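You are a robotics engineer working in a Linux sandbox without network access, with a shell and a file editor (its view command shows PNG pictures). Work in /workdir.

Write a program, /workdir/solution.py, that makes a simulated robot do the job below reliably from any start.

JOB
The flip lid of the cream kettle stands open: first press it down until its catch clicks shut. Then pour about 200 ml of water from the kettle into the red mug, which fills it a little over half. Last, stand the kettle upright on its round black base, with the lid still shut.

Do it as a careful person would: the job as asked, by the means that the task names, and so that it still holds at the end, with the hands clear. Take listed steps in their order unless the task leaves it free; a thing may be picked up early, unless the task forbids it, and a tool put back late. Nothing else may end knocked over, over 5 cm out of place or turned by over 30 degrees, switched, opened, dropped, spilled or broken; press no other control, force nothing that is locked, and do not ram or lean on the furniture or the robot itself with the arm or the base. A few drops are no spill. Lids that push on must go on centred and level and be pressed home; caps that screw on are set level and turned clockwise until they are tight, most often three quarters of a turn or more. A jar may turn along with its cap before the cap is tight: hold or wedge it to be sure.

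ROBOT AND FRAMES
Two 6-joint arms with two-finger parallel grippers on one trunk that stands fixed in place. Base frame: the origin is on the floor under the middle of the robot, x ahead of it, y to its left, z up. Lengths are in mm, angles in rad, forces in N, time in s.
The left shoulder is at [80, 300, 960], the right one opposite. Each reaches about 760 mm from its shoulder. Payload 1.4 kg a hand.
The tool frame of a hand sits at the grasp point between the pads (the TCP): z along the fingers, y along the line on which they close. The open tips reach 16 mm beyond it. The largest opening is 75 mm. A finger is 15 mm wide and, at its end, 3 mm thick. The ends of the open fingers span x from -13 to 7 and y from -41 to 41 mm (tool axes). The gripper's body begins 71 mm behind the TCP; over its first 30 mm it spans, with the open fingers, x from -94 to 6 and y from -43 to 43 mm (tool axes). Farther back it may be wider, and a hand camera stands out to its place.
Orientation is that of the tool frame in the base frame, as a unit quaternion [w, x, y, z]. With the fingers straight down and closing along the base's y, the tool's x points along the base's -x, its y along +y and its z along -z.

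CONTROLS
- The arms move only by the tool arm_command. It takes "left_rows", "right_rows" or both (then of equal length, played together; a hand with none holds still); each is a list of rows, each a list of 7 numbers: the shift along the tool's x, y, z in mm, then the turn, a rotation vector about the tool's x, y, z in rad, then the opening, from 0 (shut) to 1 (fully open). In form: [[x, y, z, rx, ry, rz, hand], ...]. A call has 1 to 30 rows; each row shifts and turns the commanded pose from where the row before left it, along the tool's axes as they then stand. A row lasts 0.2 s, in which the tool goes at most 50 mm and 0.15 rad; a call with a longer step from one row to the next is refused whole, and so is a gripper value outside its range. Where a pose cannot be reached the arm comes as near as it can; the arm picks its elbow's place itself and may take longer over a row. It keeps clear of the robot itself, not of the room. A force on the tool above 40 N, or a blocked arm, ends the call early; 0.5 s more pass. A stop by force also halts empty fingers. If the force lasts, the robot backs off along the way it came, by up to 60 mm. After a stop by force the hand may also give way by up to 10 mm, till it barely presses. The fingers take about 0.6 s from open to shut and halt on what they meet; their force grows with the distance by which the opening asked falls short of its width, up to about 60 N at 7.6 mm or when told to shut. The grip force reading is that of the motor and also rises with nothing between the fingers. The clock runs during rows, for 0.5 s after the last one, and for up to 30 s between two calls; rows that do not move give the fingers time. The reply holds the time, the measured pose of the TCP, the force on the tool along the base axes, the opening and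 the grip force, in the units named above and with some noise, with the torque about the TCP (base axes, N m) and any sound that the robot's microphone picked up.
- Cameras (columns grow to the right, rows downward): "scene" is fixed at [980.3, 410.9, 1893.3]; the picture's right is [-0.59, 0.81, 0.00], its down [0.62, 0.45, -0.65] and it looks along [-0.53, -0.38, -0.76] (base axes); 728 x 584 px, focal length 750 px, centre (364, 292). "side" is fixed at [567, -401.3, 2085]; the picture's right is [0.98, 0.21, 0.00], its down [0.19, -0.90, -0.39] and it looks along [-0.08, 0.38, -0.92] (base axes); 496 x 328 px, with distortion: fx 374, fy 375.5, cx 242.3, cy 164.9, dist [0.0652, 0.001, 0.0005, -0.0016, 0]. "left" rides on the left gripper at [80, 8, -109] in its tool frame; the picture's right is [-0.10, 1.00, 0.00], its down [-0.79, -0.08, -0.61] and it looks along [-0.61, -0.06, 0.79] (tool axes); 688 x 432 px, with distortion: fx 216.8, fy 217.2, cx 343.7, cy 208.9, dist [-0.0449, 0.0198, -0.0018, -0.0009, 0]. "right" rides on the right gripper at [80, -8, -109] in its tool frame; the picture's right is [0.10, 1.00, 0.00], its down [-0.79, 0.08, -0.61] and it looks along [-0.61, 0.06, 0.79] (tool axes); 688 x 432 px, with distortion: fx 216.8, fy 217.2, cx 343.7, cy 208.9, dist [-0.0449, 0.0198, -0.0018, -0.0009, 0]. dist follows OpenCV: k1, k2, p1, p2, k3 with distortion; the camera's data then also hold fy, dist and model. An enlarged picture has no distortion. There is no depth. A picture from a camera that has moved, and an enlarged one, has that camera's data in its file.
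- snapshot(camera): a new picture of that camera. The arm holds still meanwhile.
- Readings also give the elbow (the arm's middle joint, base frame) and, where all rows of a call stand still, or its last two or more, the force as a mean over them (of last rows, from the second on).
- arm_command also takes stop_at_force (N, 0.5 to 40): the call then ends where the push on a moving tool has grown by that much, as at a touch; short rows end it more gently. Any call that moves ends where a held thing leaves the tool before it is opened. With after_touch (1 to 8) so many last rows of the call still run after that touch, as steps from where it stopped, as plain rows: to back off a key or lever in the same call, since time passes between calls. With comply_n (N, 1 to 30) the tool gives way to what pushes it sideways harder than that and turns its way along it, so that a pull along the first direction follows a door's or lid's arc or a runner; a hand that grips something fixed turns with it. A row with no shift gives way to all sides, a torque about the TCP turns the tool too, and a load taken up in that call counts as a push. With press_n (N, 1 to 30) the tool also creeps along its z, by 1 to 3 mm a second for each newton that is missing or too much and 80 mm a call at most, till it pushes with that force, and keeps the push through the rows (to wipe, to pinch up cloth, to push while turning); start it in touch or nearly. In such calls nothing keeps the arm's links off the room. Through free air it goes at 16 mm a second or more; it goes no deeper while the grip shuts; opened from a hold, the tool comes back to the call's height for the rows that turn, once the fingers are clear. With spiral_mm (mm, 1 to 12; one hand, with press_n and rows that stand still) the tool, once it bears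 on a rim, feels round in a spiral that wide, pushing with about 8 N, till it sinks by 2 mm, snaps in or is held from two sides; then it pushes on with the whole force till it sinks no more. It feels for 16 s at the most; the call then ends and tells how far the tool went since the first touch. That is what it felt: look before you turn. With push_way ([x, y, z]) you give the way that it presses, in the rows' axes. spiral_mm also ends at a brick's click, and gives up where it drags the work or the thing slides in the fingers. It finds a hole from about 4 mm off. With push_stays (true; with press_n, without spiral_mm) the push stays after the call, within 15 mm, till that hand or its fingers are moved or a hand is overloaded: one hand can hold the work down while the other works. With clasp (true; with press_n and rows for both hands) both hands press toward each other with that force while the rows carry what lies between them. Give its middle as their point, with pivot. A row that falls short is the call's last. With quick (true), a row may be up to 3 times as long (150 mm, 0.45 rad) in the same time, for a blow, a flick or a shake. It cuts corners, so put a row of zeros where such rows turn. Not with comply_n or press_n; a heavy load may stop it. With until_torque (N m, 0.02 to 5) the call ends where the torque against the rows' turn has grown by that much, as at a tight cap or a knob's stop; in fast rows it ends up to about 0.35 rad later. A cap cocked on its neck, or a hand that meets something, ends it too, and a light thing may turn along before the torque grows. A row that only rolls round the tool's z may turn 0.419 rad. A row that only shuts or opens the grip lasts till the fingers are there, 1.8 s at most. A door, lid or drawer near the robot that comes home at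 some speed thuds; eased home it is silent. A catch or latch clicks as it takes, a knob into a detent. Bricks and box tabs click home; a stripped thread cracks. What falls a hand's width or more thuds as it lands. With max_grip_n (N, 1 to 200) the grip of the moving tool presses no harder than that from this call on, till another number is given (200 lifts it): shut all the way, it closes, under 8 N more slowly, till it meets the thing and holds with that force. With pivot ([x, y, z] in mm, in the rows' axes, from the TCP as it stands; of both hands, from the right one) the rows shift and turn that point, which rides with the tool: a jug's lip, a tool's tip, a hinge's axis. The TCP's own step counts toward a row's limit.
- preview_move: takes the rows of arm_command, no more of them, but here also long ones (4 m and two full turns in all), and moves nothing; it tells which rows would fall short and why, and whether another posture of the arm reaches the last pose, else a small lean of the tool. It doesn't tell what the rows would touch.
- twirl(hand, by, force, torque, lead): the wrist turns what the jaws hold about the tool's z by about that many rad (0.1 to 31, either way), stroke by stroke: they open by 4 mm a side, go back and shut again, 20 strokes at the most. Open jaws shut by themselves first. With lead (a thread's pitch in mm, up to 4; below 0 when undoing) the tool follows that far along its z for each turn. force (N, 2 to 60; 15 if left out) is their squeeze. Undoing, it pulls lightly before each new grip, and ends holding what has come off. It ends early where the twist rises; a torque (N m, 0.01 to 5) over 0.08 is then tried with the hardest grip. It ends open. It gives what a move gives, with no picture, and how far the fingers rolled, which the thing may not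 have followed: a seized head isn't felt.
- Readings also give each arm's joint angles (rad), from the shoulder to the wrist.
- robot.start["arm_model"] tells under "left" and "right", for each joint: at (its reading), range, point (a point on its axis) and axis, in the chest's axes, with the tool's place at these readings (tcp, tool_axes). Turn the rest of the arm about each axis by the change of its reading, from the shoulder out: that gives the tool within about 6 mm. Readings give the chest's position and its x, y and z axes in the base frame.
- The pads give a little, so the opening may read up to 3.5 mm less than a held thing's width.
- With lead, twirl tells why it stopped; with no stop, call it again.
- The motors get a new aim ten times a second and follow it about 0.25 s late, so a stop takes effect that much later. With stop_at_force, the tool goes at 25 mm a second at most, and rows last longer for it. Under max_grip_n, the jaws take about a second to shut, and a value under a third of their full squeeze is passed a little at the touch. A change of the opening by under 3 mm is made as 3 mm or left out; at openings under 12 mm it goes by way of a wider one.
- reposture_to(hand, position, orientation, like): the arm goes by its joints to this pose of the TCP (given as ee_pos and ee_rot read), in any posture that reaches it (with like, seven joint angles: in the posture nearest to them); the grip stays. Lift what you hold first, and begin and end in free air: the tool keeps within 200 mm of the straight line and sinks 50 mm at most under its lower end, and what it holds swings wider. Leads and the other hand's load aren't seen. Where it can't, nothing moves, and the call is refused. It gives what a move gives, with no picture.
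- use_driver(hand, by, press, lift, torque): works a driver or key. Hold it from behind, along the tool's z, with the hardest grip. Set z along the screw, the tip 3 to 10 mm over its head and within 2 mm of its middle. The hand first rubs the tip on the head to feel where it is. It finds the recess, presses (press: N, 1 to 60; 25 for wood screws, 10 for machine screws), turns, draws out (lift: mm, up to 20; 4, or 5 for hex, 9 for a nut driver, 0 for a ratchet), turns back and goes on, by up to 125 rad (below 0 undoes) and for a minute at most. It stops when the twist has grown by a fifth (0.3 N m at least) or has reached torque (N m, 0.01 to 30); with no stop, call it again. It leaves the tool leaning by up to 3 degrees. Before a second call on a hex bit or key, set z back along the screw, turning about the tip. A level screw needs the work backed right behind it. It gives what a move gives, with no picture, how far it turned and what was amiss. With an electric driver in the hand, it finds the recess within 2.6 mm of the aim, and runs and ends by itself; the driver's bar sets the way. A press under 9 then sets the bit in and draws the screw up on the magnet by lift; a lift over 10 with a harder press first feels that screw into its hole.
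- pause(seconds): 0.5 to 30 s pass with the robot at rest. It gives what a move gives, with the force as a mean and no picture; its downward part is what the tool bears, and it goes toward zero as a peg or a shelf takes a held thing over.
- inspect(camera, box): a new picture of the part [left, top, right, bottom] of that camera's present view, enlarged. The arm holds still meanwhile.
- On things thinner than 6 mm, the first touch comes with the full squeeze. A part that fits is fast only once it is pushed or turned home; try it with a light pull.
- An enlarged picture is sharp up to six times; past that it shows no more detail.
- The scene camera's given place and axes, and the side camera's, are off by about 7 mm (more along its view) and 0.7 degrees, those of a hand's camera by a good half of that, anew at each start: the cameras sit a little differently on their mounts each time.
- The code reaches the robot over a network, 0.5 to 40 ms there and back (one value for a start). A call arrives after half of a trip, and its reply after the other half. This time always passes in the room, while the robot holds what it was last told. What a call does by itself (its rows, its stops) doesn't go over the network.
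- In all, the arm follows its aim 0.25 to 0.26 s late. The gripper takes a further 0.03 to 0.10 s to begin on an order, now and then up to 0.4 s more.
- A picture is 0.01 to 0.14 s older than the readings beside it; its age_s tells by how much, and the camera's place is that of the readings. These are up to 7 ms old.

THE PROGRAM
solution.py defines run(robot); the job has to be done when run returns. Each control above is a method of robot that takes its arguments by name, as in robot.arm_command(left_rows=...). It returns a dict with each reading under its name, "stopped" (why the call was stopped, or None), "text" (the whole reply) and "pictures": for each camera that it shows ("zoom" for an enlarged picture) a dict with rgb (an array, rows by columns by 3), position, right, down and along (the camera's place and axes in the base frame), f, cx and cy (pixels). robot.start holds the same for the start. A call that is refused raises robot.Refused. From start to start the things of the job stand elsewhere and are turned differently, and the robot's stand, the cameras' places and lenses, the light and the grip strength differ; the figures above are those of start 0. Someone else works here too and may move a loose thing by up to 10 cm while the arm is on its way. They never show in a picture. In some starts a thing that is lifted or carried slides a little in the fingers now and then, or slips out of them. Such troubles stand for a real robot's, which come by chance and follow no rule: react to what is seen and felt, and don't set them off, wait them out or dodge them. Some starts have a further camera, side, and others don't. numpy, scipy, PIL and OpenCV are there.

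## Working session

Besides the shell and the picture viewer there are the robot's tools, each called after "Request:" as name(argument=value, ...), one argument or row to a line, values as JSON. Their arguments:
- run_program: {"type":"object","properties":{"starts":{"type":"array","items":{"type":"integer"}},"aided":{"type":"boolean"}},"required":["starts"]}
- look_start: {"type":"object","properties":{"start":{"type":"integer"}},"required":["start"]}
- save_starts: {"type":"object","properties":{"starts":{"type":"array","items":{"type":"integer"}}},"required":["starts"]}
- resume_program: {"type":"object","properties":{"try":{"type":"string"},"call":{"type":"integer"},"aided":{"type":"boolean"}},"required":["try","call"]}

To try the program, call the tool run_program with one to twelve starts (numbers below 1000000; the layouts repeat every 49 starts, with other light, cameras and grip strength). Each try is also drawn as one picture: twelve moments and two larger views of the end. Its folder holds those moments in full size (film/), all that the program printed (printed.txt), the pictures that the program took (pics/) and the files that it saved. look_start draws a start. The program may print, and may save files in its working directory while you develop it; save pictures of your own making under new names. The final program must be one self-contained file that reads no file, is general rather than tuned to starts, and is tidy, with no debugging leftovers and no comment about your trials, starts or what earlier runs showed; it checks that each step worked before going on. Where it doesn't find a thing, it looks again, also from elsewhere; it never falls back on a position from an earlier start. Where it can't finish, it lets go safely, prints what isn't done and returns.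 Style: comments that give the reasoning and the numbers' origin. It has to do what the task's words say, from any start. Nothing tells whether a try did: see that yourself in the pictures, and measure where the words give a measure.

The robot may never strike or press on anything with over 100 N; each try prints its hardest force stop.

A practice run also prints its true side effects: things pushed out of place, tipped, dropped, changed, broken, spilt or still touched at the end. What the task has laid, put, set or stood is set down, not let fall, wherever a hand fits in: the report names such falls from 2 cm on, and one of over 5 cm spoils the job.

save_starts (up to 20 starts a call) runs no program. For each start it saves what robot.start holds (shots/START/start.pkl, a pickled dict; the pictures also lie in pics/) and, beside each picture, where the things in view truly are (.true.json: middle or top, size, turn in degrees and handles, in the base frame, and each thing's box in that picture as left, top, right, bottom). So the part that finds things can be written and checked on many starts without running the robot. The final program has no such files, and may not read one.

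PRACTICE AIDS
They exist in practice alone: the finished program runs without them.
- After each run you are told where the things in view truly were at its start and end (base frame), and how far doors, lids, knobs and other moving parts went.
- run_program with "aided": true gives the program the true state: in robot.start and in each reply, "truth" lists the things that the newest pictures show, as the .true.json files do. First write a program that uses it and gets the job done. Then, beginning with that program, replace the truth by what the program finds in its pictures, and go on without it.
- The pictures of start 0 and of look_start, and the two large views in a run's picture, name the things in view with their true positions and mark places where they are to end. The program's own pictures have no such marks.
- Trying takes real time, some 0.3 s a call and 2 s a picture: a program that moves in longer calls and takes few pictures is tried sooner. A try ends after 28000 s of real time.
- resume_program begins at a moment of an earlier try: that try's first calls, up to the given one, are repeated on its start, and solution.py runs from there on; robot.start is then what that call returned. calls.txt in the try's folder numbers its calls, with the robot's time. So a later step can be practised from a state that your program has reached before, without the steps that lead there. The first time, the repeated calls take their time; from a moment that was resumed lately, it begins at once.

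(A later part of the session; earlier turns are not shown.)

```bash
cd /workdir && ls && cat dev/lib0.py
```

```text
dev
mont.py
pics
runs
shots
solution.py
start0
summ.py
t.py
v
import numpy as np, json, time, pickle
from scipy.spatial.transform import Rotation as Rot
np.set_printoptions(precision=2,suppress=True,linewidth=200)
D=np.pi/180
def rv(v): return Rot.from_rotvec(v).as_matrix()
def Rx(a): return rv([a,0,0])
def Ry(a): return rv([0,a,0])
def Rz(a): return rv([0,0,a])
def pose(R=np.eye(3),p=(0,0,0)):
    T=np.eye(4);T[:3,:3]=R;T[:3,3]=p;return T
def inv(T): return pose(T[:3,:3].T,-T[:3,:3].T@T[:3,3])
def logr(R): return Rot.from_matrix(R).as_rotvec()
def app(T,P): return np.asarray(P)@T[:3,:3].T+T[:3,3]
FWD=np.array([[0,0,1.],[0,1,0],[-1,0,0]])
def aim(az,pitch,roll=0): return Rz(az)@Ry(pitch)@Rx(roll)@FWD
HUB={'left':np.array([60.,300,960]),'right':np.array([60.,-300,960])}
LO=np.array([-2.5,-1.536,0.3,-1.536,-1.536,-2.059]);HI=np.array([2.5,2.059,3.054,1.536,1.536,2.059])
def fk(h,q,pts=False):
    R=Rz(q[0]);s=HUB[h]+R@[20,0,0]
    e=s+R@Ry(q[1])@[0,0,264]
    R3=R@Ry(q[1]+q[2]-np.pi/2);w=e+R3@[245,0,60]
    R4=R3@Ry(q[3]);W=w+R4@[73.9,0,0]
    Rt=R4@Rz(q[4])@Rx(q[5])@FWD
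    T=pose(Rt,W+Rt@[43.7,0,166.5])
    return (T,[s,e,w,W]) if pts else T
def ik(h,T):
    R=T[:3,:3];W=T[:3,3]-R@[43.7,0,166.5]-HUB[h]
    a=np.arctan2(W[1],W[0]);Ra=Rz(-a);W=Ra@W;z=Ra@R[:,2]
    p=np.arctan2(-z[2],z[0]);q5=np.arcsin(np.clip(z[1],-1,1))
    M=(Ry(p)@Rz(q5)).T@Ra@R@FWD.T;q6=np.arctan2(M[2,1],M[1,1])
    x,y=W[0]-20-73.9*np.cos(p),W[2]+73.9*np.sin(p)
    L1,L2=264,np.hypot(245,60);d=np.hypot(x,y)
    c=(d*d-L1*L1-L2*L2)/(2*L1*L2)
    if abs(c)>1: return None
    b=np.arccos(c);q2=np.arctan2(x,y)-np.arctan2(L2*np.sin(b),L1+L2*np.cos(b));q3=b+np.arctan2(60,245)
    return np.array([a,q2,q3,p-(q2+q3-np.pi/2),q5,q6])
def margin(q): return -9 if q is None else min((q-LO).min(),(HI-q).min())
def readpose(o,h):
    w,x,y,z=o[h+'_ee_rot'];return pose(Rot.from_quat([x,y,z,w]).as_matrix(),o[h+'_ee_pos'])
def readq(o,h):
    j=o[h+'_joint angles'];s=1 if h=='left' else -1
    return np.array([-s*j[0],j[1],j[3],j[4],-s*(np.pi/2-j[5]),-s*j[6]])
def diff(A,B):
    return np.r_[B[:3,3]-A[:3,3],logr(B[:3,:3]@A[:3,:3].T)/D]
def line(A,B,mm=30,rad=0.1):
    r=logr(A[:3,:3].T@B[:3,:3]);n=max(1,int(np.ceil(max(np.linalg.norm(B[:3,3]-A[:3,3])/mm,np.linalg.norm(r)/rad))))
    return [pose(A[:3,:3]@rv(r*k/n),A[:3,3]+(B[:3,3]-A[:3,3])*k/n) for k in range(1,n+1)]
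def truth(o):
    return {t['name']:t for t in o['truth']}
def kettle_true(o):
    th=truth(o);k=th['kettle'];l=th.get('kettle lid')
    A=[[31.5,0,98],[125.5,0,113]];B=[k['centre'],k['handles'][0]]
    if l:
        A+=[[61.5,0,199],[31.5,0,98]];B+=[l['pivot'],k['centre']]
    A=np.array(A,float);B=np.array(B,float);a=A-A.mean(0);b=B-B.mean(0)
    if l: a=np.vstack([a,[0,100,0]]);b=np.vstack([b,100*np.array(l['axis'])])
    else: a=np.vstack([a,[0,0,100]]);b=np.vstack([b,[0,0,100]])
    R=Rot.align_vectors(b,a)[0].as_matrix()
    return pose(R,B.mean(0)-R@A.mean(0))
def kdesc(K):
    R=K[:3,:3];yaw=np.arctan2(-R[0,1],R[1,1]);M=Rz(-yaw)@R
    return 'K %s yaw %.1f pour %.1f side %.1f'%(K[:3,3].round(0),yaw/D,np.arctan2(-M[0,2],M[0,0])/D,np.arcsin(R[2,1])/D)
class Bot:
    def __init__(s,robot):
        s.r=robot;s.o=robot.start;s.cmd={h:readpose(s.o,h) for h in HUB};s.grip={h:1.0 for h in HUB}
        for h in HUB:
            if s.o[h+'_grip_width']<45: s.grip[h]=0.0
    def T(s,h): return readpose(s.o,h)
    def path(s,h,Ts,grip=None,**kw):
        if grip is not None: s.grip[h]=grip
        for i in range(0,len(Ts),30):
            rows=[]
            for T in Ts[i:i+30]:
                d=inv(s.cmd[h])@T;rows.append([float(v) for v in np.r_[d[:3,3],logr(d[:3,:3]),s.grip[h]]]);s.cmd[h]=T
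            s.o=s.r.arm_command(**{h+'_rows':rows},**kw)
            ex=[l for l in s.o['text'].split('\n') if not any(l.startswith(p) for p in('clock','left_','right_','chest','left joints','right joints'))]
            if ex or s.o['stopped']: print('  !!',s.o['stopped'],ex)
            if s.o['stopped']: s.cmd[h]=s.T(h);break
        return s.o
    def lin(s,h,T,mm=30,rad=0.1,**kw): return s.path(h,line(s.cmd[h],T,mm,rad),**kw)
    def joint(s,h,T,**kw):
        q0=ik(h,s.cmd[h]);q1=ik(h,T)
        if margin(q1)<0: print('  !! unreachable',q1)
        n=1
        while True:
            Ts=[fk(h,q0+(q1-q0)*k/n) for k in range(n+1)]
            if all(len(line(a,b,40,0.13))==1 for a,b in zip(Ts,Ts[1:])):break
            n+=1
        return s.path(h,Ts[1:],**kw)
    def show(s,h,tag=''):
        o=s.o;print(tag,'t',o['clock'],'err',diff(s.cmd[h],s.T(h)).round(1),'F',o[h+'_ft_force'],'M',o[h+'_moment'],'w',o[h+'_grip_width'],o[h+'_grasp_force'])
    def zoom(s,cam,P,r):
        p=s.r.snapshot(camera=cam)['pictures'][cam] if cam in HUB or cam not in s.r.start['pictures'] else s.r.start['pictures'][cam]
        d=np.array(P)-p['position'];z=d@p['along'];u,v,k=p['cx']+p['f']*(d@p['right'])/z,p['cy']+p['f']*(d@p['down'])/z,p['f']/z
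        H,W=p['rgb'].shape[:2]
        return s.r.inspect(camera=cam,box=[int(np.clip(u-r*k,0,W-9)),int(np.clip(v-r*k,0,H-9)),int(np.clip(u+r*k,9,W)),int(np.clip(v+r*k,9,H))])
def axes(h,q):
    T,(s,e,w,W)=fk(h,q,True);R=Rz(q[0]);y=R[:,1]
    R4=R@Ry(q[1]+q[2]+q[3]-np.pi/2)
    return T,np.array([HUB[h],s,e,w,W,W]),np.array([[0,0,1],y,y,y,R4[:,2],T[:3,2]])
def tau(h,q,P,F,M=(0,0,0)):
    T,p,a=axes(h,q)
    return np.einsum('ij,ij->i',a,np.cross((P-p)/1000,F)+np.array(M))
KP=np.array([80,80,80,10,10,10.])
LOG=[]
class JBot(Bot):
    def __init__(s,robot):
        Bot.__init__(s,robot);s.qc={h:ik(h,s.cmd[h]) for h in HUB}
    def qpath(s,h,qs,mm=40,rad=0.13,**kw):
        Ts=[];q0=ik(h,s.cmd[h])
        for q1 in qs:
            n=1
            while True:
                L=[fk(h,q0+(q1-q0)*k/n) for k in range(n+1)]
                if all(len(line(a,b,mm,rad))==1 for a,b in zip(L,L[1:])):break
                n+=1
            Ts+=L[1:];q0=q1
        return s.path(h,Ts,**kw)
    def log(s,h,tag):
        o=s.o;q=ik(h,s.T(h));qc=ik(h,s.cmd[h]);t=tau(h,q,s.T(h)[:3,3],o[h+'_ft_force'],o[h+'_moment'])
        K=kettle_true(o)
        LOG.append(dict(tag=tag,q=q,qc=qc,t=t,K=K,T=s.T(h),o={k:v for k,v in o.items() if k!='pictures'}))
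        pickle.dump(LOG,open('log.pkl','wb'))
        print(tag,'dq',((q-qc)/D).round(1),'tau',t.round(2),'w',o[h+'_grip_width'],kdesc(K))
        return K
def loaded(h,K,G,w,com=(8,0,70)):
    q=ik(h,K@G)
    return None if q is None else q-tau(h,q,app(K,com),[0,0,-w])/KP
def grasp(side,p=8*D,depth=45,z=100): return pose(aim(side*90*D,p),[130,0,z])@pose(p=[0,0,depth])
def pourK(lip,yaw,th): return pose(Rz(yaw)@Ry(-th),lip)@pose(p=[78,0,-196])
def flick(b,h,K,side):
    def tip(phi,r=78,lat=28):
        p=np.array([61.5-r*np.cos(phi),-side*lat,199+r*np.sin(phi)])
        return K@pose(aim(side*90*D,(20-20*phi/2)*D),p)@pose(p=[3,0,-16])
    T=tip(120*D)
    b.joint(h,pose(p=[0,0,40])@T@pose(p=[0,0,-60]),grip=0)
    b.lin(h,T)
    b.path(h,[tip(a*D) for a in range(110,5,-10)])
    b.lin(h,pose(p=[0,0,30])@b.cmd[h]@pose(p=[0,0,-90]))
CAM={'left':pose(np.array([[-0.0995,0.995,0],[-0.7867,-0.0787,-0.6123],[-0.6092,-0.0609,0.7906]]).T,[80,8,-109]),
     'right':pose(np.array([[0.0995,0.995,0],[-0.7867,0.0787,-0.6123],[-0.6092,0.0609,0.7906]]).T,[80,-8,-109])}
def viewpose(h,target,campos):
    best=None
    for az in np.arange(-110,30,5)*D:
      for p in np.arange(-10,50,5)*D:
        for roll in np.arange(-120,121,10)*D:
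            R=aim(az,p,roll);T=pose(R,campos-R@CAM[h][:3,3]);q=ik(h,T)
            if margin(q)<0.08: continue
            c=app(inv(T@CAM[h]),target)
            if c[2]<1: continue
            u,v=c[0]/c[2],c[1]/c[2]
            if abs(u)>1.25 or abs(v)>0.7 or (v>-0.35 and abs(u)<0.95): continue
            sc=np.linalg.norm(T[:3,3]-target)
            if best is None or sc>best[0]: best=(sc,T,az/D,p/D,roll/D,u,v)
    return best
```

```bash
cd /workdir && cat dev/e8.py && head -60 runs/015_start17/printed.txt && ls runs runs/015_start17 runs/015_start17/film && cat runs/015_start17/calls.txt
```

```text
def run(robot):
    b=JBot(robot);h='right'
    L=pickle.load(open('/workdir/runs/013_start17/log.pkl','rb'))
    b.cmd[h]=fk(h,L[-1]['qc']);b.grip[h]=0
    K=kettle_true(b.o);G0=inv(K)@b.T(h)
    mug=np.array(truth(b.o)['mug']['centre'])-19*np.array([np.cos(144*D),np.sin(144*D),0]);mug[2]=1025
    v=viewpose('left',mug-[0,0,30],mug+[50,200,220]);print(v[2:],v[1][:3,3])
    off=np.zeros(6);yaw=-143*D
    def des(th,dz): return pourK(mug+[12*np.cos(yaw),12*np.sin(yaw),dz],yaw,th*D)
    def cq(K,w=12): return loaded(h,K,G0,w,(0,0,78))
    def rep(tag):
        K=b.log(h,tag);print('    lip',(app(K,[-78,0,196])-mug).round(),diff(G0,inv(K)@b.T(h)).round(1),(ik(h,b.T(h))/D).round())
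        return K
    K1=pose(Rz(-60*D),[480,-20,1060]);K2=pose(Rz(-130*D)@Ry(-25*D),[470,-160,1100])
    qa=ik(h,pose(p=[0,0,70])@K@G0);qb=ik(h,des(58,90)@G0)
    qs=[qa+(qb-qa)*t for t in np.linspace(0,1,6)]
    for q in qs: print(kdesc(fk(h,q)@inv(G0)),margin(cq(fk(h,q)@inv(G0))))
    b.qpath(h,[cq(fk(h,q)@inv(G0)) for q in qs],mm=45,rad=0.145);K=rep('pre')
    if b.o['stopped'] or 'reach' in b.o['text']:return
    b.joint('left',pose(aim(0,20*D),[350,250,1250]));b.joint('left',v[1])
    robot.snapshot(camera='scene')
    fix=np.zeros(3)
    for th,dz in ((60,60),(63,40),(66,28),(69,24),(72,22),(74,22),(76,22),(78,22),(80,22),(82,22),(84,22),(86,22),(88,22),(88,22),(70,30)):
        Kd=des(th,dz)
        b.qpath(h,[cq(pose(p=fix)@Kd)],mm=10,rad=0.04);b.o=robot.pause(seconds=1);K=rep(f'th{th}')
        if 'heard' in b.o['text']:print(b.o['text'].split('\n')[-1])
        fix+=0.7*(app(Kd,[-78,0,196])-app(K,[-78,0,196]))
        if b.o['stopped']:return
        if th>=70:
            b.zoom('left',mug-[0,0,20],80);b.zoom('scene',mug,100)
    print([t for t in b.o['truth'] if t['name']=='mug'])
(np.float64(-85.0), np.float64(-10.0), np.float64(100.0), np.float64(-1.235442328987917), np.float64(0.09930672208552647)) [ 521.96 -207.61 1242.49]
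K [ 473.   -2. 1043.] yaw -26.9 pour -2.5 side 0.7 0.7872073422856177
K [ 542.  -60. 1035.] yaw -49.1 pour 13.3 side -0.6 1.0573713045850976
K [ 575. -159. 1041.] yaw -71.9 pour 27.6 side -0.3 1.1752287953240323
K [ 554. -271. 1055.] yaw -95.2 pour 39.7 side 0.7 1.0661027263539244
K [ 478. -368. 1069.] yaw -118.9 pour 49.7 side 1.1 0.6760500294245658
K [ 364. -422. 1077.] yaw -143.0 pour 58.0 side 0.0 0.2921277699351552
pre dq [0.8 3.2 2.7 9.7 0.5 0.9] tau [1.27 5.44 4.64 1.37 0.99 0.18] w 20.7 K [ 387. -413. 1071.] yaw -137.8 pour 62.1 side -0.2
    lip [ 3. 18. 69.] [ 17.9  -6.9 -20.3  -2.8   4.3  -1.5] [  9. -11. 109. -11. -71. -64.]
th60 dq [0.4 2.4 2.2 7.9 0.7 1.4] tau [0.21 3.21 3.18 1.01 0.24 0.04] w 20.7 K [ 392. -416. 1057.] yaw -137.8 pour 61.4 side 1.7
    lip [ 7. 15. 58.] [ 16.9  -7.  -20.   -3.    4.   -1.1] [  9. -11. 115. -21. -71. -67.]
th63 dq [ 0.5  3.8  3.2  6.9 -0.4  0.4] tau [1.21 4.68 3.79 1.27 0.79 0.12] w 20.7 K [ 375. -433. 1039.] yaw -138.6 pour 67.0 side 0.0
    lip [-7. -4. 18.] [ 17.3  -6.9 -21.   -2.9   4.   -1.4] [  7. -11. 120. -25. -69. -72.]
th66 dq [ 0.3  2.8  4.5  7.1 -0.3  1.7] tau [-0.43  4.18  5.54  1.55 -0.57  0.41] w 20.7 K [ 368. -439. 1048.] yaw -138.8 pour 70.4 side 0.0
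    lip [-13. -10.  15.] [ 16.4  -6.7 -21.   -2.7   4.3  -0.8] [  7. -11. 119. -25. -69. -76.]
th69 dq [ 0.1  2.3  4.3  6.9 -0.7  1.9] tau [-0.75  3.51  5.37  1.43 -1.02  0.41] w 20.7 K [ 367. -440. 1068.] yaw -138.8 pour 73.4 side -0.1
    lip [-14. -11.  24.] [ 14.8  -7.3 -20.5  -2.8   4.1  -0.9] [  8. -10. 116. -25. -70. -81.]
th72 dq [-0.   2.6  4.5  6.1 -1.2  1.8] tau [-0.76  3.53  4.    1.15 -0.28  0.21] w 20.7 K [ 370. -438. 1075.] yaw -139.4 pour 77.3 side -0.4
    lip [-12. -12.  17.] [ 14.8  -7.4 -21.   -2.5   4.1  -0.7] [  9.  -7. 114. -28. -71. -87.]
th74 dq [-0.2  2.1  4.   6.5 -1.5  3. ] tau [-0.86  3.4   4.86  1.18 -1.1   0.44] w 20.7 K [ 373. -435. 1089.] yaw -139.3 pour 78.5 side 0.1
    lip [ -9. -10.  26.] [ 13.9  -7.5 -22.   -2.8   4.2  -0.4] [ 10.  -6. 111. -28. -72. -90.]
th76 dq [-0.1  2.3  4.1  5.5 -1.8  2.5] tau [-1.12  3.14  4.59  1.07 -1.21  0.43] w 20.7 K [ 372. -432. 1094.] yaw -139.6 pour 81.1 side -0.7
    lip [-11.  -8.  22.] [ 13.5  -8.  -22.4  -2.3   4.2  -1. ] [ 11.  -4. 110. -31. -72. -94.]
th78 dq [-0.   2.2  3.2  5.9 -2.3  3. ] tau [-1.16  2.93  4.11  0.86 -1.17  0.5 ] w 20.7 K [ 376. -430. 1104.] yaw -139.5 pour 82.3 side -0.1
    lip [-8. -7. 27.] [ 13.7  -8.  -22.8  -2.6   3.8  -0.5] [ 12.  -3. 108. -32. -73. -97.]
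th80 dq [-0.1  1.8  3.4  5.2 -2.3  3.4] tau [-1.05  2.94  4.18  0.81 -1.26  0.55] w 20.7 K [ 375. -430. 1109.] yaw -139.4 pour 84.3 side 0.1
    lip [-10.  -8.  26.] [ 12.8  -7.6 -23.6  -2.6   4.2  -0.5] [  12.   -2.  108.  -34.  -73. -100.]
th82 dq [-0.2  2.3  3.3  4.2 -2.5  3. ] tau [-1.09  2.57  3.89  0.73 -1.41  0.48] w 20.7 K [ 378. -429. 1113.] yaw -139.4 pour 86.7 side -0.1
    lip [-9. -9. 21.] [ 12.6  -7.9 -23.8  -2.6   4.   -0.7] [  13.   -0.  107.  -37.  -73. -105.]
th84 dq [-0.1  1.8  2.6  4.9 -3.   3.7] tau [-1.28  2.48  3.73  0.59 -1.41  0.58] w 20.7 K [ 380. -427. 1124.] yaw -139.1 pour 88.2 side 0.0
    lip [-10.  -7.  27.] [ 12.1  -8.6 -24.4  -2.9   4.   -0.5] [  13.    0.  105.  -37.  -73. -108.]
th86 dq [-0.3  1.9  2.9  4.  -3.1  3.7] tau [-0.89  2.76  3.77  0.57 -1.43  0.62] w 20.7 K [ 382. -427. 1126.] yaw -139.3 pour 90.0 side 0.1
    lip [-9. -9. 24.] [ 11.7  -8.3 -24.2  -2.9   3.6  -0.5] [  13.    2.  105.  -40.  -73. -111.]
th88 dq [-0.5  1.4  3.   4.1 -3.3  4.8] tau [-1.47  2.02  3.25  0.33 -1.62  0.65] w 20.7 K [ 382. -425. 1134.] yaw -139.4 pour 91.9 side 0.0
    lip [-11.  -9.  24.] [ 10.7  -8.2 -25.   -2.7   4.1  -0.6] [  14.    3.  104.  -41.  -73. -114.]
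th88 dq [-0.4  1.5  2.6  4.9 -3.1  4.8] tau [-0.99  2.59  3.36  0.47 -1.29  0.6 ] w 20.7 K [ 384. -424. 1134.] yaw -138.8 pour 92.4 side 0.1
    lip [-10.  -7.  23.] [ 10.6  -8.5 -25.   -3.    4.1  -0.3] [  14.    3.  103.  -41.  -73. -114.]
th70 dq [-0.1  3.1  1.7  4.9 -1.8  1.3] tau [1.07 3.65 2.69 0.77 0.48 0.25] w 20.7 K [ 380. -423. 1077.] yaw -139.6 pour 72.2 side 1.1
    lip [ 1.  3. 37.] [ 15.1  -6.4 -22.7  -2.8   4.   -1. ] [ 11.  -7. 113. -31. -73. -85.]
[{'name': 'mug', 'centre': [361.0, -472.0, 977.0], 'size': [116.0, 78.0, 95.0], 'yaw': 131.0, 'tilt': 0, 'foot_top_z': [930.0, 1025.0], 'handles': [[326.0, -431.0, 985.0]]}]
runs:
003_start17
003_start3
004_start25
005_start15
005_start21
005_start3
005_start30
005_start31
005_start5
006_start25
007_start25
008_start25
009_start25
010_start25
011_start25
012_start25
013_start17
014_start17
015_start17

runs/015_start17:
calls.txt
film
film.png
log.pkl
pics
printed.txt
solution.py

runs/015_start17/film:
00_31s.png
01_31s.png
02_36s.png
03_43s.png
04_43s.png
05_49s.png
06_60s.png
07_65s.png
08_70s.png
09_75s.png
10_81s.png
11_83s.png
1 3.0 s arm_command
2 5.9 s arm_command
3 7.0 s arm_command
4 9.8 s arm_command
5 11.1 s arm_command
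6 12.8 s arm_command
7 14.3 s arm_command
8 14.3 s snapshot
9 16.5 s arm_command
10 16.5 s snapshot
11 18.2 s arm_command
12 18.2 s snapshot
13 22.7 s arm_command
14 28.2 s pause
15 29.6 s arm_command
16 30.9 s arm_command
17 30.9 s snapshot
18 30.9 s snapshot
19 36.4 s arm_command
20 38.9 s arm_command
21 43.5 s arm_command
22 43.5 s snapshot
23 44.6 s arm_command
24 46.1 s pause
25 47.1 s arm_command
26 48.6 s pause
27 49.5 s arm_command
28 51.0 s pause
29 52.0 s arm_command
30 53.5 s pause
31 54.4 s arm_command
32 55.9 s pause
33 56.0 s snapshot
34 56.0 s inspect
35 56.0 s inspect
36 57.0 s arm_command
37 58.5 s pause
38 58.5 s snapshot
39 58.5 s inspect
40 58.6 s inspect
41 59.5 s arm_command
42 61.0 s pause
43 61.0 s snapshot
44 61.1 s inspect
45 61.1 s inspect
46 62.0 s arm_command
47 63.5 s pause
48 63.6 s snapshot
49 63.6 s inspect
50 63.6 s inspect
51 64.6 s arm_command
52 66.1 s pause
53 66.1 s snapshot
54 66.1 s inspect
55 66.2 s inspect
56 67.1 s arm_command
57 68.6 s pause
58 68.7 s snapshot
59 68.7 s inspect
60 68.7 s inspect
61 69.6 s arm_command
62 71.2 s pause
63 71.2 s snapshot
64 71.2 s inspect
65 71.2 s inspect
66 72.2 s arm_command
67 73.7 s pause
68 73.7 s snapshot
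69 73.7 s inspect
70 73.8 s inspect
71 74.7 s arm_command
72 76.2 s pause
73 76.2 s snapshot
74 76.3 s inspect
75 76.3 s inspect
76 77.0 s arm_command
77 78.6 s pause
78 78.6 s snapshot
79 78.6 s inspect
80 78.7 s inspect
81 81.4 s arm_command
82 82.9 s pause
83 82.9 s snapshot
84 83.0 s inspect
85 83.0 s inspect
```

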